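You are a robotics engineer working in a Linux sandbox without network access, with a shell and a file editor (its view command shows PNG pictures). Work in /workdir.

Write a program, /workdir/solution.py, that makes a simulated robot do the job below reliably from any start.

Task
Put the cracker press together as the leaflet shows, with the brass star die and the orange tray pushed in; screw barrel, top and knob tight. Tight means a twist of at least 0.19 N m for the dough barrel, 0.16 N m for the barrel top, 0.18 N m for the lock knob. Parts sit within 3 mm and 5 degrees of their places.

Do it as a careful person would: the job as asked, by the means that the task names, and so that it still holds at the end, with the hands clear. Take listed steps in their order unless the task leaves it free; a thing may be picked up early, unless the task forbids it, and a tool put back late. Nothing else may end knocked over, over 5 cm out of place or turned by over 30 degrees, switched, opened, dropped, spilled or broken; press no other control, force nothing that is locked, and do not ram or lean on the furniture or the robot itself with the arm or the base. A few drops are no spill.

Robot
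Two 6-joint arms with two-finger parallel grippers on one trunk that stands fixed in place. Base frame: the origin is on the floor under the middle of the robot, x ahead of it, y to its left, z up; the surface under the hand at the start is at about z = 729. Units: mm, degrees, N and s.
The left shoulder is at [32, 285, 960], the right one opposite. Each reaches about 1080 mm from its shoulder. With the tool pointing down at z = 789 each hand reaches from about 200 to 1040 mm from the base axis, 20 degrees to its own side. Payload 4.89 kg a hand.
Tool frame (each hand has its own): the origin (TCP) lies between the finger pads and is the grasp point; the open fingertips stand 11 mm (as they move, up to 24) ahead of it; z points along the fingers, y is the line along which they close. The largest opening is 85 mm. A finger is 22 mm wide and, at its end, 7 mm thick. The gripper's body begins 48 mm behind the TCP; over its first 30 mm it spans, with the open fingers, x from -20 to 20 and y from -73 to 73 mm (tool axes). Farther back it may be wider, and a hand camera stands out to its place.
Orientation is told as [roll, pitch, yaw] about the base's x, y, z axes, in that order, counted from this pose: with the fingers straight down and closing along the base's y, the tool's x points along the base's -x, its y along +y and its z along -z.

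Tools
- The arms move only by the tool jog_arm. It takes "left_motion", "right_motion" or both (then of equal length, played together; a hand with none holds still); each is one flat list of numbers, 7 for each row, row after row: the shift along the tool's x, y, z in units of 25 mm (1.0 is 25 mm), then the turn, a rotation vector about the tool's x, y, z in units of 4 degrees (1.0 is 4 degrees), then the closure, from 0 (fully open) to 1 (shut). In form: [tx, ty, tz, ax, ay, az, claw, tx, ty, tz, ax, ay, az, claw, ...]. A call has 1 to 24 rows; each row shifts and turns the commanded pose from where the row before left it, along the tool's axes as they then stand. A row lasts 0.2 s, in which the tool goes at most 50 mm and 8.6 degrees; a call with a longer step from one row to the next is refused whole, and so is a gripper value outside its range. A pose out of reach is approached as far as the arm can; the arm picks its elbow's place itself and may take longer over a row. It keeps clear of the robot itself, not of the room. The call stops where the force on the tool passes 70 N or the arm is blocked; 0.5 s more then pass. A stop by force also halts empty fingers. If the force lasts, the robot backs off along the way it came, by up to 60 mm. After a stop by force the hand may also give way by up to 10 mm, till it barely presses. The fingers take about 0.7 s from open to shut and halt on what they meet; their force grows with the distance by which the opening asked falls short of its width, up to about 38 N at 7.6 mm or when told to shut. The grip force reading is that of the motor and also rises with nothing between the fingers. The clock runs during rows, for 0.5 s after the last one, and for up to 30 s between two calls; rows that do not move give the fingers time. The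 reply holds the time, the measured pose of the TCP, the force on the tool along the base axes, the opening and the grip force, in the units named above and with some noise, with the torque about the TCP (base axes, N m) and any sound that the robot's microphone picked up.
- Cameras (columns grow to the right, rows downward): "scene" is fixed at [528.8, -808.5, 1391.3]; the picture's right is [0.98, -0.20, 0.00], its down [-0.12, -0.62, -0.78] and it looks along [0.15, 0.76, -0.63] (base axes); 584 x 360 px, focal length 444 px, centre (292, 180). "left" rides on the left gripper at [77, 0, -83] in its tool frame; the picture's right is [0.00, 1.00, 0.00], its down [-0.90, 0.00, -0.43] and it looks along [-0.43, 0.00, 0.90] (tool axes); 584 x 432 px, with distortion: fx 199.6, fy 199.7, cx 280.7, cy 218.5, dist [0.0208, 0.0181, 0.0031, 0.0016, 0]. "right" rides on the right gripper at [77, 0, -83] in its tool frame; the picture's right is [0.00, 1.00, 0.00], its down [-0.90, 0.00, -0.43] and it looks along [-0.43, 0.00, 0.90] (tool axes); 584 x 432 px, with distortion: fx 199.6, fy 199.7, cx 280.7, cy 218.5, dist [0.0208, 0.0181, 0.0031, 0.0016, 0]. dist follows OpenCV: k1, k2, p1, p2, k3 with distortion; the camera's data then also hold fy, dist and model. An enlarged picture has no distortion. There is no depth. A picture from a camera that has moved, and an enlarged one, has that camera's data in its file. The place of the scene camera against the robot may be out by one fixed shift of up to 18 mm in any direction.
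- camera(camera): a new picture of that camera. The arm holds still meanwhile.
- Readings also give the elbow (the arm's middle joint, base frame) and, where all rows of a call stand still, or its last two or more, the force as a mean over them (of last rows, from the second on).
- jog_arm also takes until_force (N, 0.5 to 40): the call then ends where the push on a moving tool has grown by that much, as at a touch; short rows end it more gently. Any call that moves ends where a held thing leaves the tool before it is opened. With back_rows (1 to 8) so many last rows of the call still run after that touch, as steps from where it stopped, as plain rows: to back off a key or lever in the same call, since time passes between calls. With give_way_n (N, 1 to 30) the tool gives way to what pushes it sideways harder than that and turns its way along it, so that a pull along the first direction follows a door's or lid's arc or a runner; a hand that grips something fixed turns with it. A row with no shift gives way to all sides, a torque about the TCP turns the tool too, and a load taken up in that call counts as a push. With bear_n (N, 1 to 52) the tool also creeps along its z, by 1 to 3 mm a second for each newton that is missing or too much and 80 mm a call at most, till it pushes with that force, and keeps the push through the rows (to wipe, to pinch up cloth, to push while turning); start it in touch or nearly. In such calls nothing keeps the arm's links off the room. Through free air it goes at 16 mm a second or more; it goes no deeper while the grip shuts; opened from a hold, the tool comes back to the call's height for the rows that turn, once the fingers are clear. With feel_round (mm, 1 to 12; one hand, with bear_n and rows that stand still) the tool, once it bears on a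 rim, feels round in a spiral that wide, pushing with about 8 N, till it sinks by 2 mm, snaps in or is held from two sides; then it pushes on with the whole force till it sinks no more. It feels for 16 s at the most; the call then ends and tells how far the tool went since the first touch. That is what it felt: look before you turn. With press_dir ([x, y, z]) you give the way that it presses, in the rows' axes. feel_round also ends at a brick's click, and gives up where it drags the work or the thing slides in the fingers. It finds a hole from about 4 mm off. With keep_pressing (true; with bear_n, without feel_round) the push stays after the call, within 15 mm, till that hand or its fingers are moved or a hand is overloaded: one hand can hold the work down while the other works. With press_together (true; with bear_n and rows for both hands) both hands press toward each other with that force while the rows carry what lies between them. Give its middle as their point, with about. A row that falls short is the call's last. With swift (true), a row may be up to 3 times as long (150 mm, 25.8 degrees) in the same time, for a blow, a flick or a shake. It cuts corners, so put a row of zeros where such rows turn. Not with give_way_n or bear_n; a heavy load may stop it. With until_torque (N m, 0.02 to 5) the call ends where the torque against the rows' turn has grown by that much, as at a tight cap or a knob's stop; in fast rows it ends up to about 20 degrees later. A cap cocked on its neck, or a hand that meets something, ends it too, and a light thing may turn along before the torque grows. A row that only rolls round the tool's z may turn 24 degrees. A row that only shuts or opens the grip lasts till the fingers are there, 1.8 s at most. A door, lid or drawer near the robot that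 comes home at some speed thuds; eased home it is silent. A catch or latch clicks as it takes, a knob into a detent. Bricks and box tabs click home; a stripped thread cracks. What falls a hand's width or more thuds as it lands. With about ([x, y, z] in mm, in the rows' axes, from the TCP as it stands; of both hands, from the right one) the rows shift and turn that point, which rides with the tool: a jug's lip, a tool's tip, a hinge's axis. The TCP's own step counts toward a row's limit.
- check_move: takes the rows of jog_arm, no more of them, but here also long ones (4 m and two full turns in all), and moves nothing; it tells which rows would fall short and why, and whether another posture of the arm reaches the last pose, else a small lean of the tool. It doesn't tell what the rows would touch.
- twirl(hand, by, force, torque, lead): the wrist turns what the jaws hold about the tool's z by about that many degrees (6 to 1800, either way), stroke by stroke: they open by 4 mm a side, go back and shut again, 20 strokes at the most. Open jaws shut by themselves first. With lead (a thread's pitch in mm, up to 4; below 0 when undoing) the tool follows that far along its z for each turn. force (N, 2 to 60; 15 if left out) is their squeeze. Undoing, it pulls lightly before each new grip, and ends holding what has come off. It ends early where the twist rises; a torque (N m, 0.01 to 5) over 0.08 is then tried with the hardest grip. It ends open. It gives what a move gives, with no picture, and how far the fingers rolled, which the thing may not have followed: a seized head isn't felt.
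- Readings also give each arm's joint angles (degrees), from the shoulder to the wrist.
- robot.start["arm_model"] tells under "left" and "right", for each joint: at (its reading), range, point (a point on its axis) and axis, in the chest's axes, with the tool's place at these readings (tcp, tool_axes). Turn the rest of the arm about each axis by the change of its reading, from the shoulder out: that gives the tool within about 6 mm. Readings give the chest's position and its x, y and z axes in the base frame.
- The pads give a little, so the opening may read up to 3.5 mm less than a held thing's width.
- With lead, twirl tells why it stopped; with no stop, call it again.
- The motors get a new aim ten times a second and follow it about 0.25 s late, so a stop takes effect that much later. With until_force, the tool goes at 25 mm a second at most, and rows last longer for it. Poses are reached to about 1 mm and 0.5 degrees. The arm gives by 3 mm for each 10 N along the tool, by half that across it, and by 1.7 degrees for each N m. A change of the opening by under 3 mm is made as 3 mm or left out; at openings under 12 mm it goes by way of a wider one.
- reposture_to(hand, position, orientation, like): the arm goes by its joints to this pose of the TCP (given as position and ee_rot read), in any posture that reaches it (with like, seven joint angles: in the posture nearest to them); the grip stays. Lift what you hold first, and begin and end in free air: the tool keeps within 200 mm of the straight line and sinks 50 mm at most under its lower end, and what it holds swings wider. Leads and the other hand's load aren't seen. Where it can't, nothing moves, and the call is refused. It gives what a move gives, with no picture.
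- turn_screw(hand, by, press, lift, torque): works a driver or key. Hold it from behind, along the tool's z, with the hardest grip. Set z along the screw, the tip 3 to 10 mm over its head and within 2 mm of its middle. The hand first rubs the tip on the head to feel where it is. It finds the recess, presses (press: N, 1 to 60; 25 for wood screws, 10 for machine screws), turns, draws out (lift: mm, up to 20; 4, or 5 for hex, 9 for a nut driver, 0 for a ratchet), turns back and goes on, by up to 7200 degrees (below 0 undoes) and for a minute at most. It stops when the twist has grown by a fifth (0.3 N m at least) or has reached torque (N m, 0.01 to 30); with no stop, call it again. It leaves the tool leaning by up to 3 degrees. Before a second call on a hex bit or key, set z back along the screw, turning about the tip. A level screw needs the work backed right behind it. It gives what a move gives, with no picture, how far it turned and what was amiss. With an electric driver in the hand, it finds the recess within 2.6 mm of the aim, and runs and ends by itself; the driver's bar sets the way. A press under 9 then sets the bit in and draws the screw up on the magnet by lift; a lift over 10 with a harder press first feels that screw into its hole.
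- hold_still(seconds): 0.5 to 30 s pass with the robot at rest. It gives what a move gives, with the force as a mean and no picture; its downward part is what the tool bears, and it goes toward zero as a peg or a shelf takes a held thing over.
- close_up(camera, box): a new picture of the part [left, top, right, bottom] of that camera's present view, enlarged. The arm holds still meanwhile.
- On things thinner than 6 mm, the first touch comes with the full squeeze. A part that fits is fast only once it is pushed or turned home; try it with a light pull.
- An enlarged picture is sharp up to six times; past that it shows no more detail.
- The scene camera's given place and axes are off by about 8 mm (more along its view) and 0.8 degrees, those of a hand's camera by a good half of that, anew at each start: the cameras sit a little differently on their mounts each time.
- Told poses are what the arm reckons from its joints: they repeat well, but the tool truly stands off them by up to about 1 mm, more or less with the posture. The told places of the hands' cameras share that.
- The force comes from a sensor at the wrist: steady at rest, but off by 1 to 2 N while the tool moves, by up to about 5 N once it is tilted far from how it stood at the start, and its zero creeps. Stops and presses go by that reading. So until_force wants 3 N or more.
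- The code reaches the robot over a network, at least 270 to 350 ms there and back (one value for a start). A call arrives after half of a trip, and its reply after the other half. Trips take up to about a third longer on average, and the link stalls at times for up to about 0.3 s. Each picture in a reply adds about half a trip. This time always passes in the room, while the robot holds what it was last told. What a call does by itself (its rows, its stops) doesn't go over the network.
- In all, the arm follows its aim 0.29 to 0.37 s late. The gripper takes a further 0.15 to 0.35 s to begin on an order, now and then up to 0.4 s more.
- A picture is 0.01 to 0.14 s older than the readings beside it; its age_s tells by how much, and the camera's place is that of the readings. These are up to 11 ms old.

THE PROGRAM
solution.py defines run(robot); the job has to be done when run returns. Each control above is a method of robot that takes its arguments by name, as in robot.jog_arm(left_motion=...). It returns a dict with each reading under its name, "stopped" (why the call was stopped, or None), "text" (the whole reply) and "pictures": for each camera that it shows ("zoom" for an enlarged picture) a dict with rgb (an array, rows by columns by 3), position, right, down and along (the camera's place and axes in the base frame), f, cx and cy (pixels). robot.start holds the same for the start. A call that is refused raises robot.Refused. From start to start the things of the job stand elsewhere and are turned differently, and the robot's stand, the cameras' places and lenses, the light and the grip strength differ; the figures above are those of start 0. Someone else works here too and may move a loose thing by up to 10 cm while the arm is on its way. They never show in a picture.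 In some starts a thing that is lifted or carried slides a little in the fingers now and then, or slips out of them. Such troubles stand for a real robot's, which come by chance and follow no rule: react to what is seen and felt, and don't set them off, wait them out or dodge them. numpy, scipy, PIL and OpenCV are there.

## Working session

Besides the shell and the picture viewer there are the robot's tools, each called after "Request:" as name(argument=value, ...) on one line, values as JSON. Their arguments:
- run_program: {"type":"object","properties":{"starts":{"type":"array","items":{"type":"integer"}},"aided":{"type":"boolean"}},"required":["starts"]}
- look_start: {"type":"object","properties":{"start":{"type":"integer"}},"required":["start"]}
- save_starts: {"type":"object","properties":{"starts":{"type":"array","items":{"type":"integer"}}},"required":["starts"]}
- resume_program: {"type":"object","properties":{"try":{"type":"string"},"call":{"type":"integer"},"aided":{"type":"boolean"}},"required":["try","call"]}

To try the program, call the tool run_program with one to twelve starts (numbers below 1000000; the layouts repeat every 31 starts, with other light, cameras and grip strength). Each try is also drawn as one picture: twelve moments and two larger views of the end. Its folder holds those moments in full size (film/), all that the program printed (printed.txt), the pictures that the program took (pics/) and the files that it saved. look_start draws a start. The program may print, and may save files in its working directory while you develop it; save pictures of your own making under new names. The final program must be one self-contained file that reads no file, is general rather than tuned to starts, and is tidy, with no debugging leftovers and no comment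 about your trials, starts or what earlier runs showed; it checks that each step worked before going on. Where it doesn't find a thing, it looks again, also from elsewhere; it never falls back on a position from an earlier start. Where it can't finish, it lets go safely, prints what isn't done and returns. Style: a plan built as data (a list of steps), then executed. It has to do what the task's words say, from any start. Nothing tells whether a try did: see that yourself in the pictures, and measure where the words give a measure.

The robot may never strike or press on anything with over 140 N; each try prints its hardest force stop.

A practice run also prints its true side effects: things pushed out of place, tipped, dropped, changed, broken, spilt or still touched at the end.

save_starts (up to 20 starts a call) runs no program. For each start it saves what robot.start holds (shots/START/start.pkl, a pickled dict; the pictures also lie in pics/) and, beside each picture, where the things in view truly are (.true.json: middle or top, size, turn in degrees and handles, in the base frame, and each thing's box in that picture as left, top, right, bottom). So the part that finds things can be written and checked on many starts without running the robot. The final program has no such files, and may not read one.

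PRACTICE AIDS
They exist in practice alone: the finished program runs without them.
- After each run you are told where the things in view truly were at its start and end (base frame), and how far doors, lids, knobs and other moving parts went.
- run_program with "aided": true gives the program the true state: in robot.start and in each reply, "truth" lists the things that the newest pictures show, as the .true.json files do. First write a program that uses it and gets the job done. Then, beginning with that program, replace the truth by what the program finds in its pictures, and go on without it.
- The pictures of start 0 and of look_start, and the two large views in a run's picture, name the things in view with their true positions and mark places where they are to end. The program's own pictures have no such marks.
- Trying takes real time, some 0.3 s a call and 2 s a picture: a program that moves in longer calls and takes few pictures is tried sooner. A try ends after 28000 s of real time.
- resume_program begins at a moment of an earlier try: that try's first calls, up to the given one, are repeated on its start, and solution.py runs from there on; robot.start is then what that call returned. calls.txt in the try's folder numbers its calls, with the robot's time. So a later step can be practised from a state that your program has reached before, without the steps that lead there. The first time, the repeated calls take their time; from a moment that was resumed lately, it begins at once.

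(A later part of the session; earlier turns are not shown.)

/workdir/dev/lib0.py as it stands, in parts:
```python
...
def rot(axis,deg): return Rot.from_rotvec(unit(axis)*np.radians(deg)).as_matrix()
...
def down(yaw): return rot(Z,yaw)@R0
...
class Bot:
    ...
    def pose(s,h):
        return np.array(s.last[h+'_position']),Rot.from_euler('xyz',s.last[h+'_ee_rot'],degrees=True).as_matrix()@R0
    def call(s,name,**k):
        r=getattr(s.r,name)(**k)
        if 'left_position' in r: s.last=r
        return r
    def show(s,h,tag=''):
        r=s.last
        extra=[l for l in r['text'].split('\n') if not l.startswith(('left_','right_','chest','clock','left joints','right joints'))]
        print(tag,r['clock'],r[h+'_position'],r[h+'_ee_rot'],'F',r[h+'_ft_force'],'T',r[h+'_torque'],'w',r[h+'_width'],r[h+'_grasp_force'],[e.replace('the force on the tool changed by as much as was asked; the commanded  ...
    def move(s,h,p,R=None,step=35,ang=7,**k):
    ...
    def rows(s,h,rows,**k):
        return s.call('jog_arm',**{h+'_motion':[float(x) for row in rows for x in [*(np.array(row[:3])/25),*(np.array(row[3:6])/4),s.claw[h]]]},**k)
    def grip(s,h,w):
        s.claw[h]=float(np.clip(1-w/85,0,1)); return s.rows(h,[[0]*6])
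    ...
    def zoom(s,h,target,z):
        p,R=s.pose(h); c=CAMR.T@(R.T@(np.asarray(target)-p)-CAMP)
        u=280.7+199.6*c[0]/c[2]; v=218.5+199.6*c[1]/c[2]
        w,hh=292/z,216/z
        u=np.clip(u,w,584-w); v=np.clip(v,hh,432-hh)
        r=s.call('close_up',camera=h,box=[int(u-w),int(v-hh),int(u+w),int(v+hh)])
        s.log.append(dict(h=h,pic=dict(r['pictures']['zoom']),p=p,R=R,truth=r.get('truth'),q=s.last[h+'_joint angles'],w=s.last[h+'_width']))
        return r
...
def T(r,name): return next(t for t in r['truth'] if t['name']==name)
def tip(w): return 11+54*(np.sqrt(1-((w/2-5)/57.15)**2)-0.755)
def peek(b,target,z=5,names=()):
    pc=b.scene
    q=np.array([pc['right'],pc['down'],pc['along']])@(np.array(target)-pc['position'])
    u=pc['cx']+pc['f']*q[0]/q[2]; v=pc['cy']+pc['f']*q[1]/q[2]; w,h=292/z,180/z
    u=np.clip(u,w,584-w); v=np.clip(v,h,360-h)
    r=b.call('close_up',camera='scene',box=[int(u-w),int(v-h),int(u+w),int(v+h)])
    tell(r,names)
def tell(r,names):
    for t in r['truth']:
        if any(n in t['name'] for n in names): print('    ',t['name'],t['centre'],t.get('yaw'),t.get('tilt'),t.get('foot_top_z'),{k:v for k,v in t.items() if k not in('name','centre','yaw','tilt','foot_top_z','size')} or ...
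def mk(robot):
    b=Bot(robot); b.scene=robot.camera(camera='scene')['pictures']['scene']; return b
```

```bash
cd /workdir; head -20 runs/011_start14/printed.txt; ls runs/011_start14/pics
```

```text
 390.3 [745.2, -34.6, 933.7] [0.6, 0.4, 20.6] F [-0.4, 0.3, 0.4] T [-0.07, -0.07, -0.02] w 66.8 0.1 
     press stand [749.0, -15.0, 782.0] 165.0 0 [736.0, 828.0] 
     plunger [744.0, -35.0, 902.0] -106.0 0 [837.0, 968.0] 
     plunger handle [624.0, -249.0, 752.0] -110.0 0 [744.0, 760.0] 
     lock knob [604.0, -156.0, 752.0] -140.0 0 [744.0, 761.0] 
handle 403.7 [623.6, -249.0, 770.4] [-0.1, -0.2, 70.0] F [-0.4, 0.6, 0.9] T [-0.1, -0.08, -0.02] w 24.0 24.4 
     press stand [749.0, -15.0, 782.0] 165.0 0 [736.0, 828.0] 
     plunger [744.0, -35.0, 902.0] -106.0 0 [837.0, 968.0] 
     plunger handle [618.0, -246.0, 752.0] -104.0 0 [744.0, 760.0] 
     lock knob [604.0, -156.0, 752.0] -140.0 0 [744.0, 761.0] 
 414.0 [743.7, -34.1, 1007.9] [-0.1, 0.1, -16.1] F [-0.3, 0.1, 0.1] T [-0.02, -0.06, -0.01] w 0.0 16.0 
 417.6 [744.5, -33.7, 991.1] [-0.1, 0.1, -16.1] F [-0.7, 0.5, 1.6] T [-0.08, -0.08, -0.02] w 0.0 15.6 ['stopped in row 12 (right hand): TOUCH']
[1.00000000e-01 6.00000000e-01 2.28676598e+02]
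     press stand [749.0, -15.0, 782.0] 165.0 0 [736.0, 828.0] 
     plunger [744.0, -35.0, 902.0] -106.0 0 [837.0, 968.0] 
     plunger handle [618.0, -246.0, 752.0] -104.0 0 [744.0, 760.0] 
     lock knob [604.0, -156.0, 752.0] -140.0 0 [744.0, 761.0] 
 420.3 [744.5, -33.6, 991.0] [0.0, 0.0, -16.1] F [-1.7, 0.3, 8.3] T [-0.12, -0.12, -0.02] w 0.0 15.5 
[1.00000000e-01 7.00000000e-01 2.28576598e+02]
 437.5 [745.2, -33.0, 991.2] [0.0, 0.0, -16.1] F [-1.4, -0.7, 7.6] T [-0.02, -0.09, -0.02] w 0.0 15.8 ['the right tool went since the first touch: [0.7, 0.8, 0.1]']
188_scene.json
188_scene.png
191_zoom.json
191_zoom.png
202_zoom.json
202_zoom.png
204_zoom.json
204_zoom.png
208_zoom.json
208_zoom.png
211_zoom.json
211_zoom.png
221_zoom.json
221_zoom.png
223_zoom.json
223_zoom.png
225_zoom.json
225_zoom.png
227_zoom.json
227_zoom.png
229_zoom.json
229_zoom.png
```

View /workdir/runs/011_start14/film.png

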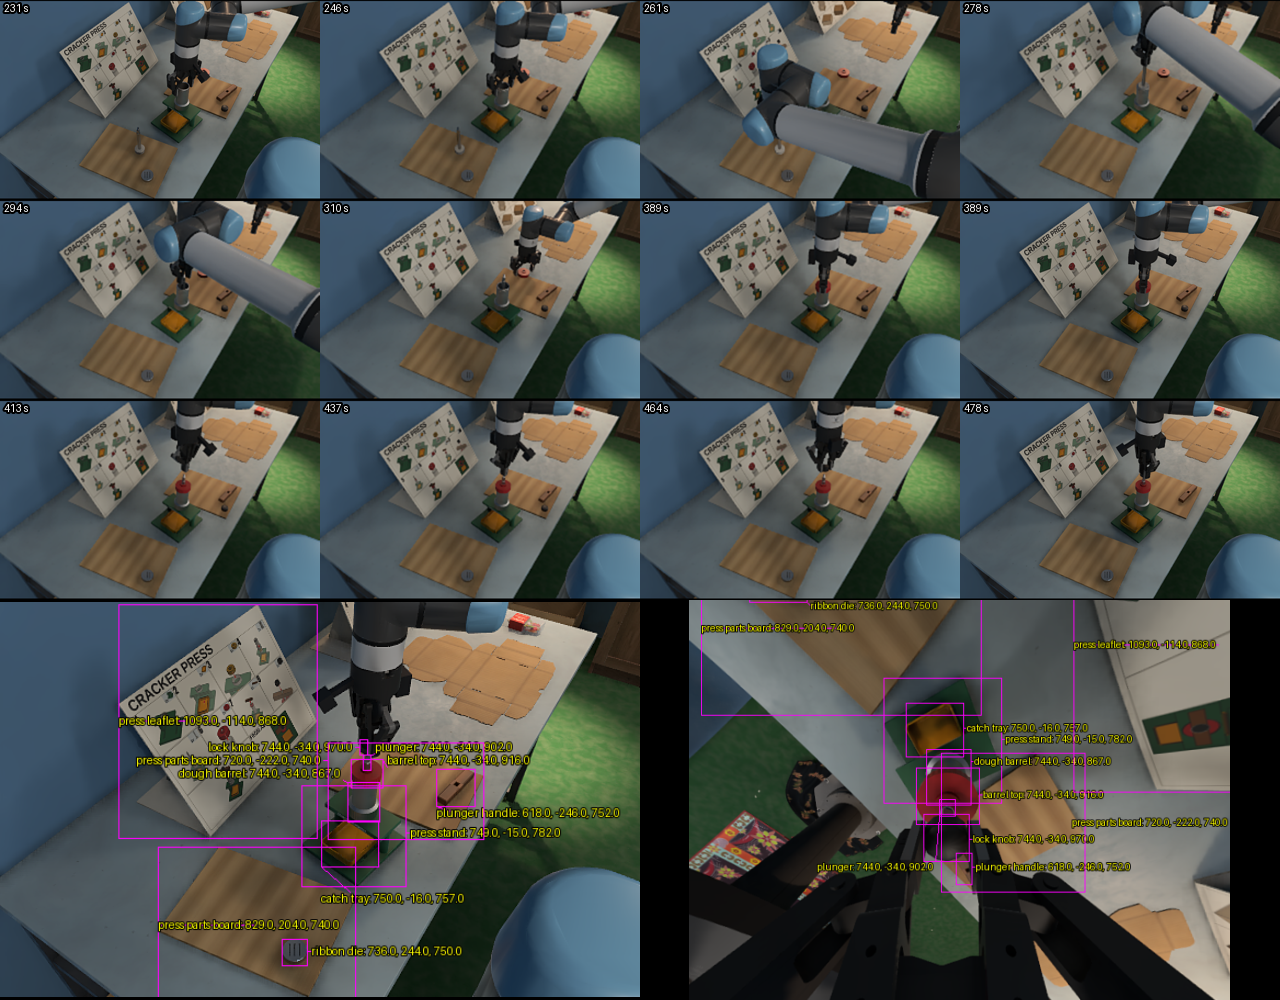

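```bash
cd /workdir; cat > dev/e9.py <<'EOF'
def run(robot):
    b=mk(robot); h='right'; b.call('hold_still',seconds=.5); b.show(h)
    o=np.array([744.4,-34.3,735.6]); N=['knob','plunger']
    b.rows(h,[[0,0,-25,0,0,0]]*4)
    r=b.zoom(h,o+[0,0,200],4); yaw=(T(r,'plunger')['yaw']+45)%90-45
    for i in range(3):
        r=b.zoom(h,o+[0,0,200],1); t=T(r,'plunger handle')
        c=np.array([*t['centre'][:2],743.6]); g=np.array([0,0,3+tip(24)]); R=down(t['yaw']%180)
        b.move(h,c+g+[0,0,250],R); b.grip(h,45); b.move(h,c+g+[0,0,30],R); b.move(h,c+g,R,until_force=5); b.grip(h,0); b.show(h,'handle')
        b.move(h,c+g+[0,0,10],R,step=3); b.show(h);b.move(h,c+g+[0,0,240],R,step=15); b.show(h)
        if b.last[h+'_width']>10: break
    R=down(yaw); b.move(h,o+g+[0,0,245],R,step=15); b.call('hold_still',seconds=.5); r=b.zoom(h,b.pose(h)[0]-[0,0,30],2.5); tell(r,N); b.show(h)
    b.move(h,o+g+[0,0,195],R,step=2,until_force=4); b.show(h);print(b.pose(h)[0]-g-o)
    b.rows(h,[[0]*6]*6,bear_n=8); b.show(h);print(b.pose(h)[0]-g-o)
    if (b.pose(h)[0]-g-o)[2]>210:
        b.rows(h,[[0]*6]*6,bear_n=8,feel_round=3); b.show(h);print(b.pose(h)[0]-g-o)
    r=b.zoom(h,b.pose(h)[0]-[0,0,30],2.5); tell(r,N)
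    b.grip(h,45); b.rows(h,[[0,0,-25,0,0,0]]*3); r=b.zoom(h,o+[0,0,220],4)
    c=np.array([604.2,-156.1,743.6]); g=np.array([0,0,3+tip(27)]); R=down(140)
    b.move(h,c+g+[0,0,270],R); b.move(h,c+g+[0,0,30],R); b.move(h,c+g,R,until_force=5); b.grip(h,0); b.show(h,'knob')
    b.move(h,c+g+[0,0,10],R,step=3);b.move(h,c+g+[0,0,240],R,step=15); b.show(h); b.move(h,o+g+[0,0,248],R,step=15); b.call('hold_still',seconds=.5); b.show(h)
    b.move(h,o+g+[0,0,215],R,step=2,until_force=4); b.show(h);print(b.pose(h)[0]-g-o)
    L='left'; RL=down(yaw)@rot(Y,-60); print(RL); d=rot(Z,yaw)@X
    p=o+[0,0,213]-d*42-RL[:,2]*tip(24)
    b.grip(L,45); b.move(L,[500,200,1050],RL); b.move(L,p-RL[:,2]*60,RL); b.show(L); b.move(L,p,RL,until_force=5); b.grip(L,0); b.show(L); peek(b,o+[0,0,200],3,N)
    for i in range(3):
        b.rows(h,[[0,0,0,0,0,22.5]]*4,bear_n=4,until_torque=0.2); b.show(h)
    r=b.zoom(h,b.pose(h)[0]-[0,0,30],2.5); tell(r,N)
    for i in range(2):
        r=b.call('twirl',hand=h,by=1800,force=30,torque=0.3,lead=1); b.show(h); b.show(L); peek(b,o+[0,0,180],5,N)
        if r['stopped']: break
EOF
cat dev/lib0.py dev/e9.py > solution.py
```

```text
(no output)
```

Request:
resume_program(try="010_start14", call=147, aided=true)

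```text
start 14: the program ran to its end; ended at 625 s after 52 calls; force stops 0; side effects: press handle is still touched; picture: runs/012_start14/film.png
truly, at the start (base frame, mm): press stand middle [749.0, -15.0, 782.0], turned 165.0 degrees; catch tray middle [912.0, 297.0, 753.0], turned -103.0 degrees; star die middle [750.0, 109.0, 750.0], turned 4.0 degrees; plunger middle [809.0, 168.0, 809.0], turned -87.0 degrees; plunger handle middle [623.0, -249.0, 752.0], turned -110.0 degrees; dough barrel middle [847.0, -308.0, 765.0], turned 99.0 degrees; barrel top middle [758.0, -322.0, 755.0], turned 132.0 degrees; lock knob middle [604.0, -156.0, 752.0], turned -140.0 degrees; brown mailer left inner wall middle [659.0, -537.0, 737.0], turned to 0.0 degrees (shut 90.0, open 0.0); brown mailer left wall top middle [656.0, -566.0, 737.0], turned to 0.0 degrees (shut 90.0, open 0.0); press parts board middle [720.0, -222.0, 740.0], turned -92.0 degrees; ribbon die middle [736.0, 244.0, 750.0], turned -62.0 degrees; brown mailer left outer wall middle [652.0, -596.0, 737.0], turned to 0.0 degrees (shut 90.0, open 0.0); brown mailer left front ear middle [566.0, -590.0, 737.0], turned to -0.0 degrees (shut 90.0, open 0.0); brown mailer left back ear middle [738.0, -608.0, 737.0], turned to 0.0 degrees (shut 90.0, open 0.0); press parts board middle [829.0, 204.0, 740.0], turned -87.0 degrees
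truly, at the end (base frame, mm): press stand middle [749.0, -15.0, 782.0], turned 165.0 degrees; catch tray middle [750.0, -16.0, 757.0], turned 165.0 degrees; plunger middle [745.0, -34.0, 902.0], turned -114.0 degrees; plunger handle middle [745.0, -34.0, 949.0], turned 164.0 degrees; dough barrel middle [744.0, -34.0, 867.0], turned -28.0 degrees; barrel top middle [744.0, -34.0, 916.0], turned 129.0 degrees; lock knob middle [544.0, -191.0, 744.0], turned -145.0 degrees; press parts board middle [720.0, -222.0, 740.0], turned -92.0 degrees; ribbon die middle [736.0, 244.0, 750.0], turned -62.0 degrees; press parts board middle [829.0, 204.0, 740.0], turned -87.0 degrees; press leaflet middle [1093.0, -114.0, 868.0], turned -92.0 degrees
truly, parts that move: brown mailer left inner wall turns from 90 (shut) to 0 (open) degrees: 0 at the start, 0 to 0 on the way, 0 at the end; brown mailer left wall top turns from 90 (shut) to 0 (open) degrees: 0 at the start, 0 to 0 on the way, 0 at the end; brown mailer left outer wall turns from 90 (shut) to 0 (open) degrees: 0 at the start, 0 to 0 on the way, 0 at the end; brown mailer left front ear turns from 90 (shut) to 0 (open) degrees: -0 at the start, -0 to -0 on the way, -0 at the end; brown mailer left back ear turns from 90 (shut) to 0 (open) degrees: 0 at the start, 0 to 0 on the way, 0 at the end; brown mailer left lid wing turns from 90 (shut) to 0 (open) degrees: 0 at the start, 0 to 0 on the way, 0 at the end
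04, -0.09, 0.02] w 27.6 23.5 
 459.8 [604.2, -156.0, 848.8] [-0.2, 0.0, 140.1] F [-0.4, 0.1, 0.2] T [-0.02, -0.04, -0.03] w 0.0 20.0 ['stopped in row 5 (right hand): the held thing left the tool; the commanded pose is now the measured one']
 465.5 [743.8, -35.0, 1010.7] [-0.2, -0.1, 140.1] F [-0.7, 0.2, -0.5] T [-0.03, -0.13, -0.02] w 0.0 19.5 
 468.9 [744.4, -34.4, 991.3] [-0.2, -0.1, 140.1] F [-0.6, -0.5, 1.1] T [0.04, -0.03, -0.01] w 0.0 14.1 ['stopped in row 13 (right hand): TOUCH']
[ 0.00000000e+00 -1.00000000e-01  2.29070608e+02]
[[-0.48063085  0.27563736  0.83247705]
 [ 0.13781868  0.9612617  -0.23870895]
 [-0.8660254   0.         -0.5       ]]
 475.8 [633.3, -3.6, 991.2] [-0.2, -60.2, -16.0] F [-0.6, -1.6, -0.2] T [0.11, -0.05, 0.21] w 45.6 0.0 
 481.0 [684.6, -16.5, 959.8] [-0.2, -59.7, -15.7] F [-0.9, -1.4, 0.3] T [0.1, -0.02, 0.22] w 24.0 23.9 
     plunger [745.0, -35.0, 902.0] -106.0 0 [837.0, 968.0] 
     plunger handle [744.0, -34.0, 949.0] 163.0 0 [941.0, 957.0] 
     lock knob [544.0, -191.0, 744.0] -145.0 0 [736.0, 753.0] 
 483.4 [744.8, -34.3, 991.2] [-0.2, -0.1, 49.5] F [-0.8, -0.1, 4.3] T [-0.02, -0.11, 0.01] w 0.0 14.1 
 485.4 [744.3, -34.0, 991.2] [0.0, -0.3, -40.3] F [0.0, 0.3, 4.0] T [-0.02, -0.12, 0.0] w 0.0 14.2 
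 487.3 [744.6, -34.2, 991.2] [0.2, 0.0, -130.3] F [-0.6, -0.3, 4.4] T [0.01, -0.06, -0.01] w 0.0 14.5 
     plunger [745.0, -35.0, 902.0] -106.0 0 [837.0, 968.0] 
     plunger handle [744.0, -34.0, 949.0] 164.0 0 [941.0, 957.0] 
     lock knob [544.0, -191.0, 744.0] -145.0 0 [736.0, 753.0] 
 558.4 [744.9, -34.4, 988.0] [0.1, -0.3, -35.3] F [-0.6, -0.2, 0.4] T [0.04, -0.09, 0.0] w 12.8 0.0 ['fingers rolled: 422.0', 'strokes: 7']
 558.4 [684.6, -16.6, 959.8] [-0.2, -59.7, -15.7] F [-0.1, -2.1, -0.1] T [0.15, 0.0, 0.23] w 24.0 23.7 ['fingers rolled: 422.0', 'strokes: 7']
     plunger [745.0, -34.0, 902.0] -114.0 0 [837.0, 968.0] 
     plunger handle [744.0, -34.0, 949.0] 164.0 0 [941.0, 957.0] 
     lock knob [544.0, -191.0, 744.0] -145.0 0 [736.0, 753.0] 
 624.8 [745.0, -34.2, 987.5] [0.7, -0.3, -135.2] F [-1.2, 0.3, 0.5] T [-0.02, -0.15, -0.01] w 12.8 0.0 ['fingers rolled: 1000.0', 'strokes: 7']
 624.8 [684.8, -16.7, 959.8] [-0.2, -59.7, -15.7] F [0.6, -1.8, 0.2] T [0.15, 0.08, 0.19] w 24.0 23.6 ['fingers rolled: 1000.0', 'strokes: 7']
     plunger [745.0, -34.0, 902.0] -114.0 0 [837.0, 968.0] 
     plunger handle [745.0, -34.0, 949.0] 164.0 0 [941.0, 957.0] 
     lock knob [544.0, -191.0, 744.0] -145.0 0 [736.0, 753.0]
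```

```bash
cd /workdir; head -20 runs/012_start14/printed.txt
```

```text
 390.3 [745.2, -34.6, 933.7] [0.6, 0.4, 20.6] F [-0.4, 0.3, 0.4] T [-0.07, -0.07, -0.02] w 66.8 0.1 
handle 404.1 [623.5, -249.2, 770.4] [0.0, -0.1, 69.9] F [-0.1, 0.1, 1.1] T [-0.02, -0.02, 0.01] w 24.0 23.6 
 405.9 [624.2, -248.5, 780.2] [0.0, -0.1, 69.9] F [-0.8, -0.5, -0.3] T [0.07, -0.12, -0.03] w 24.0 24.0 
 407.6 [624.1, -248.6, 841.9] [-0.1, -0.1, 69.9] F [-0.2, 0.0, -0.2] T [-0.01, -0.04, -0.03] w 0.0 15.4 ['stopped in row 5 (right hand): the held thing left the tool; the commanded pose is now the measured one']
handle 419.1 [619.5, -245.9, 770.3] [0.0, 0.1, 69.1] F [-0.5, 0.2, 0.9] T [0.01, -0.05, 0.0] w 24.0 23.7 
 420.8 [618.6, -246.0, 780.5] [0.0, 0.1, 69.1] F [-0.6, 0.5, 0.0] T [-0.08, -0.09, -0.02] w 24.0 23.3 
 425.0 [617.7, -246.9, 1010.8] [0.3, -0.3, 69.1] F [-0.6, 0.5, 0.0] T [-0.06, -0.07, -0.02] w 24.0 23.8 
     plunger [744.0, -35.0, 902.0] -106.0 0 [837.0, 968.0] 
     plunger handle [745.0, -35.0, 986.0] 164.0 1 [977.0, 995.0] 
     lock knob [604.0, -156.0, 752.0] -140.0 0 [744.0, 761.0] 
 430.7 [745.2, -35.3, 1008.0] [0.0, -0.4, -16.1] F [-0.8, 0.3, 0.8] T [-0.05, -0.11, -0.02] w 24.0 23.3 
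 436.6 [744.7, -34.9, 970.5] [0.3, -0.1, -16.1] F [-0.5, 0.4, 1.0] T [-0.1, -0.09, 0.0] w 24.0 23.7 ['stopped in row 23 (right hand): TOUCH']
[  0.3         -0.6        208.07659824]
 438.8 [744.8, -34.8, 970.4] [0.3, -0.2, -16.1] F [-0.9, 0.2, 7.8] T [-0.13, -0.02, 0.0] w 24.0 24.3 
[  0.4         -0.5        207.97659824]
     plunger [745.0, -35.0, 902.0] -106.0 0 [837.0, 968.0] 
     plunger handle [744.0, -34.0, 949.0] 164.0 0 [940.0, 957.0] 
     lock knob [604.0, -156.0, 752.0] -140.0 0 [744.0, 761.0] 
knob 456.3 [604.1, -156.4, 770.4] [0.3, 0.1, 139.6] F [-0.7, 0.3, 0.6] T [-0.04, -0.09, 0.02] w 27.6 23.5 
 459.8 [604.2, -156.0, 848.8] [-0.2, 0.0, 140.1] F [-0.4, 0.1, 0.2] T [-0.02, -0.04, -0.03] w 0.0 20.0 ['stopped in row 5 (right hand): the held thing left the tool; the commanded pose is now the measured one']
```

```bash
cd /workdir; cat > dev/e9.py <<'EOF'
def run(robot):
    b=mk(robot); h='right'; b.call('hold_still',seconds=.5)
    o=np.array([744.4,-34.3,735.6]); N=['knob','plunger']
    b.rows(h,[[0,0,-25,0,0,0]]*4)
    r=b.zoom(h,o+[0,0,200],4); yaw=(T(r,'plunger')['yaw']+45)%90-45
    def pick(name,w,y=None):
      for i in range(3):
        r=b.call('camera',camera='scene'); t=T(r,name) if any(x['name']==name for x in r['truth']) else T(b.zoom(h,o,1),name)
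        c=np.array([*t['centre'][:2],t['foot_top_z'][0]-.4]); g=np.array([0,0,3+tip(w)]); R=down(y or t['yaw']%180)
        b.move(h,c+g+[0,0,270],R); b.grip(h,45); b.move(h,c+g+[0,0,30],R); b.move(h,c+g,R,until_force=5); b.grip(h,0)
        b.move(h,c+g+[0,0,10],R,step=3);b.move(h,c+g+[0,0,250],R,step=15); b.show(h,name)
        if b.last[h+'_width']>10: return g
    g=pick('plunger handle',24)
    R=down(yaw); b.move(h,o+g+[0,0,245],R,step=15); b.call('hold_still',seconds=.5)
    b.move(h,o+g+[0,0,195],R,step=2,until_force=4); print(b.pose(h)[0]-g-o)
    b.rows(h,[[0]*6]*6,bear_n=8)
    if (b.pose(h)[0]-g-o)[2]>212:
        b.rows(h,[[0]*6]*6,bear_n=8,feel_round=3); b.show(h);print(b.pose(h)[0]-g-o)
    b.grip(h,45); b.rows(h,[[0,0,-25,0,0,0]]*3)
    g=pick('lock knob',27,140); R=down(140)
    b.move(h,o+g+[0,0,248],R,step=15); b.call('hold_still',seconds=.5); b.show(h)
    b.move(h,o+g+[0,0,215],R,step=2,until_force=4); b.show(h);print(b.pose(h)[0]-g-o)
    L='left'; RL=down(yaw)@rot(Y,-60); d=rot(Z,yaw)@X
    p=o+[0,0,213]-d*42-RL[:,2]*tip(24)
    b.grip(L,45); b.move(L,[500,200,1050],RL); b.move(L,p-RL[:,2]*60,RL); b.move(L,p,RL,until_force=5); b.grip(L,0); b.show(L); peek(b,o+[0,0,200],3,N)
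    for i in range(3):
        b.rows(h,[[0,0,0,0,0,22.5]]*4,bear_n=4,until_torque=0.2); b.show(h)
    r=b.zoom(h,b.pose(h)[0]-[0,0,30],2.5); tell(r,N)
    for i in range(4):
        r=b.call('twirl',hand=h,by=1800,force=30,torque=0.3,lead=1); b.show(h); b.show(L); peek(b,o+[0,0,180],5,N)
        if r['stopped']: break
EOF
cat dev/lib0.py dev/e9.py > solution.py
```

```text
(no output)
```

Request:
resume_program(try="010_start14", call=147, aided=true)

```text
start 14: the program ran to its end; ended at 637 s after 45 calls; force stops 0; side effects: press handle is still touched; picture: runs/013_start14/film.png
truly, at the start (base frame, mm): press stand middle [749.0, -15.0, 782.0], turned 165.0 degrees; catch tray middle [912.0, 297.0, 753.0], turned -103.0 degrees; star die middle [750.0, 109.0, 750.0], turned 4.0 degrees; plunger middle [809.0, 168.0, 809.0], turned -87.0 degrees; plunger handle middle [623.0, -249.0, 752.0], turned -110.0 degrees; dough barrel middle [847.0, -308.0, 765.0], turned 99.0 degrees; barrel top middle [758.0, -322.0, 755.0], turned 132.0 degrees; lock knob middle [604.0, -156.0, 752.0], turned -140.0 degrees; brown mailer left inner wall middle [659.0, -537.0, 737.0], turned to 0.0 degrees (shut 90.0, open 0.0); brown mailer left wall top middle [656.0, -566.0, 737.0], turned to 0.0 degrees (shut 90.0, open 0.0); press parts board middle [720.0, -222.0, 740.0], turned -92.0 degrees; ribbon die middle [736.0, 244.0, 750.0], turned -62.0 degrees; brown mailer left outer wall middle [652.0, -596.0, 737.0], turned to 0.0 degrees (shut 90.0, open 0.0); brown mailer left front ear middle [566.0, -590.0, 737.0], turned to -0.0 degrees (shut 90.0, open 0.0); brown mailer left back ear middle [738.0, -608.0, 737.0], turned to 0.0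 degrees (shut 90.0, open 0.0); press parts board middle [829.0, 204.0, 740.0], turned -87.0 degrees
truly, at the end (base frame, mm): press stand middle [749.0, -15.0, 782.0], turned 165.0 degrees; catch tray middle [750.0, -16.0, 757.0], turned 165.0 degrees; plunger middle [744.0, -35.0, 902.0], turned -114.0 degrees; plunger handle middle [744.0, -35.0, 949.0], turned 164.0 degrees; dough barrel middle [744.0, -34.0, 867.0], turned -27.0 degrees; barrel top middle [744.0, -34.0, 916.0], turned 129.0 degrees; lock knob middle [744.0, -35.0, 965.0], turned -155.0 degrees; press parts board middle [720.0, -222.0, 740.0], turned -92.0 degrees; ribbon die middle [736.0, 244.0, 750.0], turned -62.0 degrees; press parts board middle [829.0, 204.0, 740.0], turned -87.0 degrees; press leaflet middle [1093.0, -114.0, 868.0], turned -92.0 degrees
truly, parts that move: brown mailer left inner wall turns from 90 (shut) to 0 (open) degrees: 0 at the start, 0 to 0 on the way, 0 at the end; brown mailer left wall top turns from 90 (shut) to 0 (open) degrees: 0 at the start, 0 to 0 on the way, 0 at the end; brown mailer left outer wall turns from 90 (shut) to 0 (open) degrees: 0 at the start, 0 to 0 on the way, 0 at the end; brown mailer left front ear turns from 90 (shut) to 0 (open) degrees: -0 at the start, -0 to -0 on the way, -0 at the end; brown mailer left back ear turns from 90 (shut) to 0 (open) degrees: 0 at the start, 0 to 0 on the way, 0 at the end; brown mailer left lid wing turns from 90 (shut) to 0 (open) degrees: 0 at the start, 0 to 0 on the way, 0 at the end
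89.5] [0.2, 0.0, 140.3] F [0.3, 0.0, 1.5] T [-0.05, 0.03, 0.01] w 27.6 23.9 ['stopped in row 13 (right hand): TOUCH']
[2.00000000e-01 3.00000000e-01 2.27270608e+02]
 468.5 [684.5, -17.2, 960.4] [-0.1, -60.0, -15.9] F [-0.6, -1.6, -0.1] T [0.13, -0.05, 0.2] w 24.0 23.6 
     plunger [744.0, -34.0, 902.0] -106.0 0 [837.0, 968.0] 
     plunger handle [744.0, -34.0, 949.0] 165.0 0 [940.0, 957.0] 
     lock knob [744.0, -34.0, 971.0] -141.0 0 [963.0, 980.0] 
 470.9 [745.0, -33.8, 989.2] [0.1, 0.1, 49.8] F [0.0, -0.1, 4.1] T [-0.03, 0.0, 0.03] w 27.2 23.7 
 472.8 [745.1, -33.7, 988.8] [-0.2, -0.3, -39.9] F [0.7, -1.7, 2.9] T [-0.01, -0.17, 0.02] w 27.2 23.9 
 474.7 [744.2, -34.2, 988.8] [0.1, -0.2, -130.2] F [-0.2, -2.1, 3.3] T [-0.02, -0.15, 0.01] w 27.2 23.6 
     plunger [744.0, -34.0, 902.0] -112.0 0 [837.0, 968.0] 
     plunger handle [744.0, -34.0, 949.0] 165.0 0 [940.0, 957.0] 
     lock knob [744.0, -33.0, 970.0] -52.0 0 [962.0, 979.0] 
 540.9 [744.5, -34.9, 986.2] [-0.2, 0.8, -129.8] F [-0.9, 0.0, 0.6] T [0.02, -0.13, -0.01] w 41.6 0.0 ['fingers rolled: 900.0', 'strokes: 6']
 540.9 [684.6, -17.2, 960.4] [-0.2, -60.0, -15.9] F [-0.2, -1.3, -0.3] T [0.09, -0.05, 0.16] w 24.0 23.9 ['fingers rolled: 900.0', 'strokes: 6']
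     plunger [744.0, -34.0, 902.0] -113.0 0 [837.0, 968.0] 
     plunger handle [744.0, -34.0, 949.0] 164.0 0 [940.0, 957.0] 
     lock knob [744.0, -34.0, 968.0] 128.0 0 [959.0, 976.0] 
 607.1 [743.5, -34.4, 985.7] [0.8, 0.9, -129.5] F [-0.5, -0.1, 0.2] T [0.03, -0.08, -0.03] w 41.6 0.1 ['fingers rolled: 900.0', 'strokes: 6']
 607.1 [684.5, -17.0, 960.5] [-0.1, -60.0, -15.9] F [-1.0, -1.2, 0.1] T [0.15, -0.07, 0.24] w 24.0 23.6 ['fingers rolled: 900.0', 'strokes: 6']
     plunger [744.0, -34.0, 902.0] -113.0 0 [837.0, 968.0] 
     plunger handle [744.0, -34.0, 949.0] 164.0 0 [941.0, 957.0] 
     lock knob [744.0, -34.0, 965.0] -53.0 0 [957.0, 974.0] 
 636.2 [743.4, -35.3, 985.2] [0.9, -0.5, -21.0] F [-0.7, 0.4, 0.7] T [-0.04, -0.1, -0.01] w 41.6 0.1 ['fingers rolled: 122.0', 'strokes: 3', 'stopped: the twist at the wrist rose to the torque asked for']
 636.2 [684.5, -17.1, 960.5] [-0.1, -60.0, -16.0] F [-0.3, -2.0, 1.0] T [0.23, 0.04, 0.28] w 24.0 23.3 ['fingers rolled: 122.0', 'strokes: 3', 'stopped: the twist at the wrist rose to the torque asked for']
     plunger [744.0, -35.0, 902.0] -114.0 0 [837.0, 968.0] 
     plunger handle [744.0, -35.0, 949.0] 164.0 0 [941.0, 957.0] 
     lock knob [744.0, -35.0, 965.0] -155.0 0 [957.0, 974.0]
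```

```bash
cd /workdir; tail -3 runs/013_start14/calls.txt; head -4 runs/013_start14/printed.txt; cat > dev/e10.py <<'EOF'
def run(robot):
    b=mk(robot); h='right'; L='left'; b.call('hold_still',seconds=.5)
    o=np.array([744.4,-34.3,735.6]); N=['knob','plunger']
    peek(b,o+[0,0,180],5,N)
    def spin(a):
        p,R=b.pose(L); Q=rot(Z,a); b.move(L,o+Q@(p-o),Q@R,step=2,ang=1); b.show(L); b.show(h); peek(b,o+[0,0,180],5,N)
    spin(-4); spin(-4); spin(-8); spin(16)
    b.grip(h,0); b.show(h)
    spin(-8)
    for i in range(12):
        b.rows(h,[[0,0,0,0,0,2]]*2+[[0]*6]*2); b.show(h); r=b.zoom(h,b.pose(h)[0]-[0,0,30],2.5); print([(t['name'],t['yaw']) for t in r['truth'] if t['name'] in('plunger','plunger handle','lock knob')])
        if abs(b.last[h+'_torque'][2])>0.9: break
    b.grip(h,45); b.rows(h,[[0,0,-25,0,0,0]]*3); b.grip(L,45); b.rows(L,[[0,0,-25,0,0,0]]*4); peek(b,o+[0,0,180],5,N)
    b.move(h,[600,-400,1050],down(0))
    RL=down(-16)@rot(Y,-80); p=o+[0,0,135]
    b.grip(L,85); b.move(L,p-RL[:,2]*120,RL); b.move(L,p,RL,until_force=6); b.grip(L,0); b.show(L)
    b.move(L,p+[0,0,20],RL,step=3); b.call('hold_still',seconds=1); b.show(L); peek(b,o+[0,0,100],3,['stand'])
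    b.move(L,p+[-80,0,20],RL,step=6); b.show(L); b.move(L,p+[-80,0,0],RL,step=2); b.show(L); b.grip(L,85); b.rows(L,[[0,0,-25,0,0,0]]*4); peek(b,o+[0,0,100],3,['stand'])
EOF
cat dev/lib0.py dev/e10.py > solution.py
```

```text
190 607.4 s close_up
191 636.2 s twirl
192 636.6 s close_up
plunger handle 410.3 [623.3, -249.3, 1019.5] [0.1, -0.3, 70.4] F [0.0, 0.1, 0.3] T [0.01, 0.0, -0.02] w 24.0 23.8 
[  0.7         -0.7        204.97659824]
lock knob 447.2 [602.0, -156.1, 1020.3] [-0.3, 0.1, 139.9] F [-0.5, 0.5, 0.5] T [-0.08, -0.07, -0.02] w 27.6 23.8 
 452.1 [744.1, -34.0, 1009.4] [-0.3, 0.2, 140.3] F [-1.1, 0.6, 0.2] T [-0.11, -0.16, -0.01] w 27.6 24.1 
```

Request:
resume_program(try="013_start14", call=191, aided=true)

```text
start 14: the program ran to its end; ended at 723 s after 56 calls; force stops 0; side effects: none; picture: runs/014_start14/film.png
truly, at the start (base frame, mm): press stand middle [749.0, -15.0, 782.0], turned 165.0 degrees; catch tray middle [912.0, 297.0, 753.0], turned -103.0 degrees; star die middle [750.0, 109.0, 750.0], turned 4.0 degrees; plunger middle [809.0, 168.0, 809.0], turned -87.0 degrees; plunger handle middle [623.0, -249.0, 752.0], turned -110.0 degrees; dough barrel middle [847.0, -308.0, 765.0], turned 99.0 degrees; barrel top middle [758.0, -322.0, 755.0], turned 132.0 degrees; lock knob middle [604.0, -156.0, 752.0], turned -140.0 degrees; brown mailer left inner wall middle [659.0, -537.0, 737.0], turned to 0.0 degrees (shut 90.0, open 0.0); brown mailer left wall top middle [656.0, -566.0, 737.0], turned to 0.0 degrees (shut 90.0, open 0.0); press parts board middle [720.0, -222.0, 740.0], turned -92.0 degrees; ribbon die middle [736.0, 244.0, 750.0], turned -62.0 degrees; brown mailer left outer wall middle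 [652.0, -596.0, 737.0], turned to 0.0 degrees (shut 90.0, open 0.0); brown mailer left front ear middle [566.0, -590.0, 737.0], turned to -0.0 degrees (shut 90.0, open 0.0); brown mailer left back ear middle [738.0, -608.0, 737.0], turned to 0.0 degrees (shut 90.0, open 0.0); press parts board middle [829.0, 204.0, 740.0], turned -87.0 degrees
truly, at the end (base frame, mm): press stand middle [716.0, -27.0, 782.0], turned 165.0 degrees; catch tray middle [715.0, -27.0, 757.0], turned 165.0 degrees; plunger middle [712.0, -47.0, 902.0], turned -118.0 degrees; plunger handle middle [712.0, -47.0, 949.0], turned 160.0 degrees; dough barrel middle [711.0, -46.0, 867.0], turned -26.0 degrees; barrel top middle [711.0, -46.0, 916.0], turned 131.0 degrees; lock knob middle [712.0, -47.0, 965.0], turned 163.0 degrees; press parts board middle [720.0, -222.0, 740.0], turned -92.0 degrees; ribbon die middle [736.0, 244.0, 750.0], turned -62.0 degrees; brown mailer left inner wall middle [659.0, -537.0, 737.0], turned to 0.0 degrees (shut 90.0, open 0.0); brown mailer left wall top middle [656.0, -566.0, 737.0], turned to 0.0 degrees (shut 90.0, open 0.0); press parts board middle [829.0, 204.0, 740.0], turned -87.0 degrees; brown mailer left front ear middle [566.0, -590.0, 737.0], turned to -0.0 degrees (shut 90.0, open 0.0); brown mailer left outer wall middle [652.0, -596.0, 737.0], turned to 0.0 degrees (shut 90.0, open 0.0); brown mailer left back ear middle [738.0, -608.0, 737.0], turned to 0.0 degrees (shut 90.0, open 0.0); brown mailer front wall middle [552.0, -711.0, 737.0], turned to 0.0 degrees (shut 90.0, open 0.0)
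truly, parts that move: brown mailer left inner wall turns from 90 (shut) to 0 (open) degrees: 0 at the start, 0 to 0 on the way, 0 at the end; brown mailer left wall top turns from 90 (shut) to 0 (open) degrees: 0 at the start, 0 to 0 on the way, 0 at the end; brown mailer left outer wall turns from 90 (shut) to 0 (open) degrees: 0 at the start, 0 to 0 on the way, 0 at the end; brown mailer left front ear turns from 90 (shut) to 0 (open) degrees: -0 at the start, -0 to -0 on the way, -0 at the end; brown mailer left back ear turns from 90 (shut) to 0 (open) degrees: 0 at the start, 0 to 0 on the way, 0 at the end; brown mailer left lid wing turns from 90 (shut) to 0 (open) degrees: 0 at the start, 0 to 0 on the way, 0 at the end; brown mailer front wall turns from 90 (shut) to 0 (open) degrees: 0 at the start, 0 to 0 on the way, 0 at the end
, -0.09, 0.07] w 27.2 23.5 
[('plunger', -123.0), ('plunger handle', 155.0), ('lock knob', -167.0)]
 665.7 [743.6, -35.1, 985.1] [1.0, -0.3, -36.9] F [-0.5, 0.1, 0.6] T [-0.01, -0.03, 0.09] w 27.2 24.0 
[('plunger', -123.0), ('plunger handle', 155.0), ('lock knob', -171.0)]
 668.0 [743.6, -35.0, 985.1] [1.0, -0.3, -40.8] F [0.0, 0.1, 0.7] T [-0.02, -0.01, 0.11] w 27.2 23.7 
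[('plunger', -123.0), ('plunger handle', 155.0), ('lock knob', -175.0)]
 670.2 [743.6, -35.0, 985.1] [1.0, -0.3, -44.9] F [-0.3, 0.2, 1.1] T [-0.05, -0.04, 0.1] w 27.2 23.5 
[('plunger', -123.0), ('plunger handle', 155.0), ('lock knob', -179.0)]
 672.5 [743.6, -34.9, 985.1] [1.0, -0.3, -48.8] F [-0.4, 0.2, 0.7] T [-0.04, -0.04, 0.11] w 27.2 23.7 
[('plunger', -124.0), ('plunger handle', 154.0), ('lock knob', 177.0)]
 674.7 [743.6, -35.0, 985.1] [1.0, 0.0, -52.9] F [-0.3, -0.1, 0.1] T [0.02, -0.02, 0.12] w 27.2 23.7 
[('plunger', -124.0), ('plunger handle', 154.0), ('lock knob', 173.0)]
 676.9 [743.6, -35.0, 985.1] [1.0, 0.0, -56.9] F [-0.3, 0.4, 1.0] T [-0.07, -0.04, 0.13] w 27.2 24.1 
[('plunger', -124.0), ('plunger handle', 154.0), ('lock knob', 169.0)]
 679.1 [743.6, -35.0, 985.1] [1.1, 0.0, -60.8] F [-0.1, 0.0, 0.4] T [-0.02, -0.01, 0.13] w 27.2 24.2 
[('plunger', -124.0), ('plunger handle', 154.0), ('lock knob', 165.0)]
 681.4 [743.6, -34.9, 985.1] [1.1, 0.0, -64.6] F [-0.8, 0.1, 0.4] T [-0.05, -0.1, 0.14] w 27.2 23.5 
[('plunger', -124.0), ('plunger handle', 154.0), ('lock knob', 161.0)]
 683.7 [743.7, -35.1, 985.1] [1.1, 0.3, -68.9] F [-0.5, 0.1, 1.1] T [-0.06, -0.06, 0.15] w 27.2 23.3 
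[('plunger', -124.0), ('plunger handle', 154.0), ('lock knob', 157.0)]
     plunger [744.0, -35.0, 902.0] -123.0 0 [837.0, 968.0] 
     plunger handle [744.0, -35.0, 949.0] 156.0 0 [941.0, 957.0] 
     lock knob [744.0, -35.0, 965.0] 159.0 0 [957.0, 974.0] 
 706.6 [744.5, -34.3, 870.7] [1.0, -80.1, -16.8] F [-1.1, 0.4, -0.8] T [-0.09, -0.06, 0.07] w 42.8 23.5 
 710.8 [745.0, -34.5, 886.7] [-0.2, -79.9, -15.7] F [-0.4, 0.5, -20.1] T [0.13, -0.01, 0.43] w 42.8 23.7 
     press stand [749.0, -15.0, 782.0] 165.0 0 [736.0, 828.0] 
 715.1 [667.9, -34.7, 899.5] [1.2, -80.9, -17.5] F [8.3, -2.0, -2.0] T [0.41, -0.04, 0.19] w 42.8 23.8 
 719.0 [660.1, -33.8, 867.9] [-3.3, -79.3, -12.5] F [-0.6, -1.8, -0.6] T [0.09, -0.1, 0.26] w 26.4 1.7 ['stopped in row 15 (left hand): the held thing left the tool; the commanded pose is now the measured one']
     press stand [716.0, -27.0, 782.0] 165.0 0 [736.0, 828.0]
```

```bash
cd /workdir; head -38 runs/014_start14/printed.txt
```

```text
     plunger [744.0, -35.0, 902.0] -114.0 0 [837.0, 968.0] 
     plunger handle [744.0, -35.0, 949.0] 164.0 0 [941.0, 957.0] 
     lock knob [744.0, -35.0, 965.0] -155.0 0 [957.0, 974.0] 
 641.1 [685.6, -12.8, 960.4] [-0.1, -60.0, -20.1] F [0.3, -1.7, 0.2] T [0.17, 0.05, 0.18] w 24.0 0.1 
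 641.1 [743.4, -35.1, 985.1] [0.9, -0.5, -21.0] F [-0.6, 0.2, 1.2] T [-0.02, -0.09, -0.01] w 41.6 0.0 
     plunger [744.0, -34.0, 902.0] -118.0 0 [837.0, 968.0] 
     plunger handle [744.0, -34.0, 949.0] 160.0 0 [941.0, 957.0] 
     lock knob [744.0, -34.0, 965.0] -158.0 0 [957.0, 974.0] 
 643.4 [687.4, -9.1, 960.5] [0.0, -60.0, -24.0] F [-1.3, -1.5, 0.7] T [0.19, -0.02, 0.27] w 24.0 0.0 
 643.4 [743.4, -35.1, 985.1] [0.9, -0.5, -21.0] F [-0.8, 0.1, 0.8] T [0.0, -0.11, -0.01] w 41.6 0.0 
     plunger [744.0, -34.0, 902.0] -121.0 0 [837.0, 968.0] 
     plunger handle [744.0, -34.0, 949.0] 157.0 0 [941.0, 957.0] 
     lock knob [744.0, -34.0, 965.0] -162.0 0 [957.0, 974.0] 
 646.6 [691.7, -1.2, 960.5] [0.1, -60.0, -31.9] F [-0.3, -2.8, 0.2] T [0.2, -0.01, 0.27] w 24.0 0.1 
 646.6 [743.4, -35.1, 985.1] [0.9, -0.5, -21.0] F [-0.3, 0.5, 0.9] T [-0.06, -0.06, -0.01] w 41.6 0.0 
     plunger [744.0, -34.0, 902.0] -129.0 0 [837.0, 968.0] 
     plunger handle [744.0, -34.0, 949.0] 148.0 0 [941.0, 957.0] 
     lock knob [744.0, -34.0, 965.0] -170.0 0 [957.0, 974.0] 
 651.2 [684.2, -16.7, 960.5] [-0.2, -60.0, -15.9] F [0.3, -1.6, 0.2] T [0.15, 0.02, 0.19] w 24.0 0.5 
 651.2 [743.4, -35.1, 985.1] [0.9, -0.5, -21.0] F [-0.7, 0.1, 0.8] T [0.0, -0.1, -0.01] w 41.6 0.2 
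     plunger [744.0, -35.0, 902.0] -115.0 0 [837.0, 968.0] 
     plunger handle [743.0, -35.0, 949.0] 163.0 0 [941.0, 957.0] 
     lock knob [743.0, -35.0, 965.0] -155.0 0 [957.0, 974.0] 
 654.1 [743.4, -35.0, 985.1] [0.9, -0.5, -21.0] F [-0.5, 0.4, 1.4] T [-0.04, -0.1, -0.01] w 27.2 24.0 
 656.7 [687.3, -9.2, 960.4] [-0.4, -60.1, -23.8] F [-1.2, -3.3, 0.5] T [0.2, 0.02, 0.23] w 24.4 0.8 
 656.7 [743.5, -34.9, 985.1] [0.9, -0.6, -21.1] F [0.2, 1.5, 1.3] T [-0.04, -0.13, -0.07] w 27.2 23.7 
     plunger [744.0, -35.0, 902.0] -121.0 0 [837.0, 968.0] 
     plunger handle [744.0, -35.0, 949.0] 156.0 0 [941.0, 957.0] 
     lock knob [744.0, -35.0, 965.0] -155.0 0 [957.0, 974.0] 
 658.9 [743.5, -35.1, 985.1] [0.9, -0.6, -25.0] F [-0.4, -0.1, 0.8] T [0.01, -0.06, 0.07] w 27.2 23.9 
[('plunger', -123.0), ('plunger handle', 155.0), ('lock knob', -159.0)]
 661.1 [743.5, -35.0, 985.1] [0.9, -0.6, -29.0] F [-0.4, 0.9, 0.5] T [-0.14, -0.07, 0.06] w 27.2 24.3 
[('plunger', -123.0), ('plunger handle', 155.0), ('lock knob', -163.0)]
 663.5 [743.5, -35.0, 985.1] [0.9, -0.5, -32.9] F [-0.4, 0.4, 0.6] T [-0.07, -0.09, 0.07] w 27.2 23.5 
[('plunger', -123.0), ('plunger handle', 155.0), ('lock knob', -167.0)]
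 665.7 [743.6, -35.1, 985.1] [1.0, -0.3, -36.9] F [-0.5, 0.1, 0.6] T [-0.01, -0.03, 0.09] w 27.2 24.0 
[('plunger', -123.0), ('plunger handle', 155.0), ('lock knob', -171.0)]
 668.0 [743.6, -35.0, 985.1] [1.0, -0.3, -40.8] F [0.0, 0.1, 0.7] T [-0.02, -0.01, 0.11] w 27.2 23.7 
```

View /workdir/runs/014_start14/film.png

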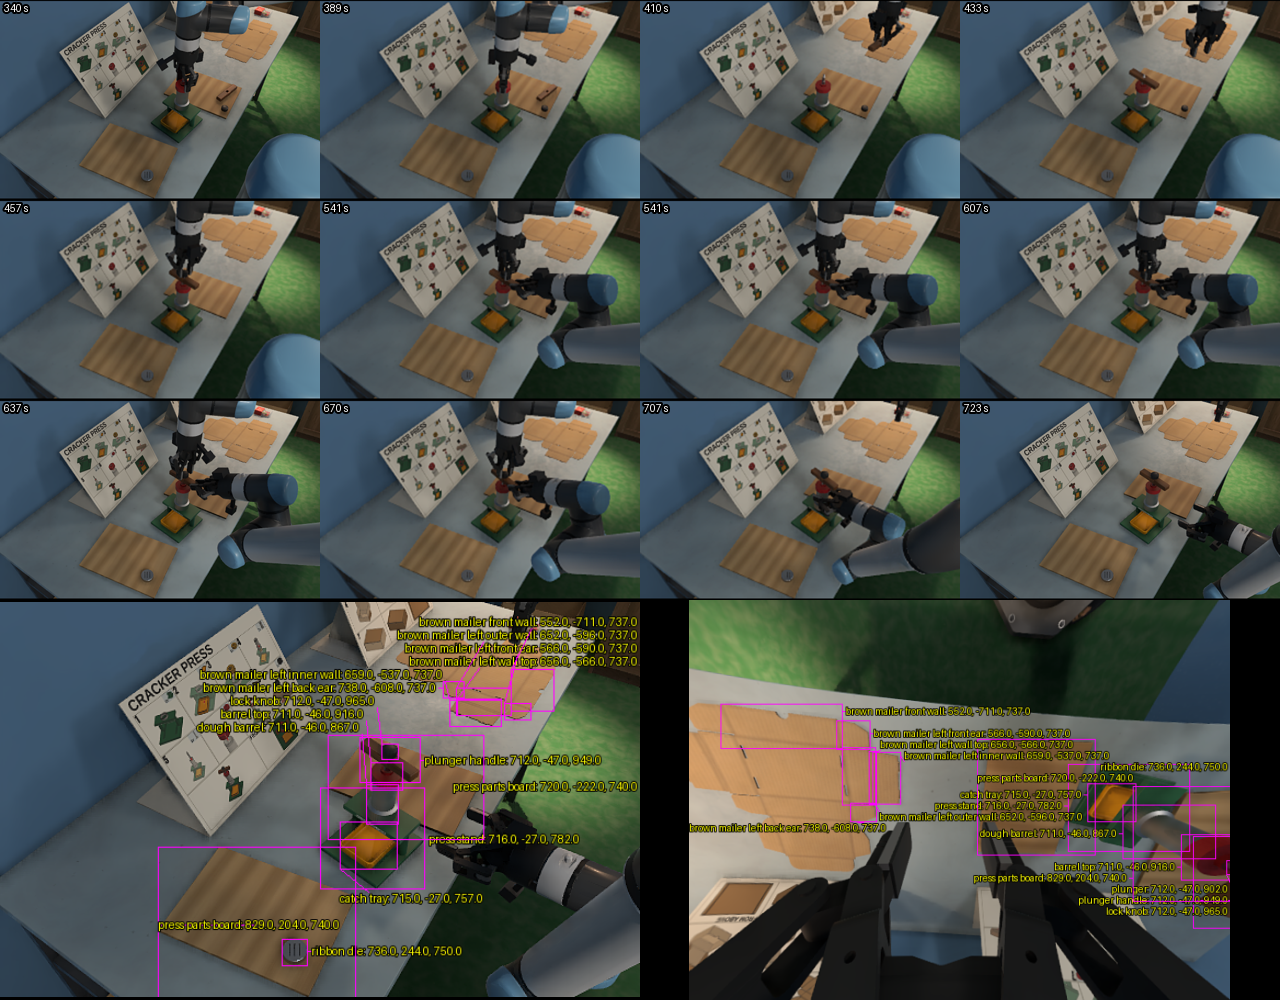

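```bash
cd /workdir; cat > dev/e10.py <<'EOF'
def run(robot):
    b=mk(robot); h='right'; L='left'; b.claw[L]=1; b.call('hold_still',seconds=.5)
    o=np.array([744.4,-34.3,735.6]); N=['knob','plunger']
    def curve(name,z,w,n,step,strokes):
      for s in range(strokes):
        b.grip(h,w); b.move(h,b.pose(h)[0],down(60)); b.move(h,o+[0,0,z],down(60),until_force=5); b.call('hold_still',seconds=.5); b.show(h,name); b.grip(h,0)
        for i in range(n):
            r=b.rows(h,[[0,0,0,0,0,step/5]]*5+[[0]*6]*2); t=r[h+'_torque'][2]; snd=[l for l in r['text'].split('\n') if 'sound' in l or 'crack' in l]
            r=b.zoom(h,b.pose(h)[0]-[0,0,30],1.5); print(b.last[h+'_ee_rot'][2],t,[(t['yaw']) for t in r['truth'] if t['name'] in(name,'press stand')],snd or '')
      b.grip(h,w); r=b.zoom(h,b.pose(h)[0]-[0,0,30],1.5); print([(t['yaw']) for t in r['truth'] if t['name'] in(name,'press stand')])
    curve('lock knob',221+3+23.5,45,10,20,2)
    b.grip(L,45); b.rows(L,[[0,0,-25,0,0,0]]*4)
EOF
cat dev/lib0.py dev/e10.py > solution.py
```

```text
(no output)
```

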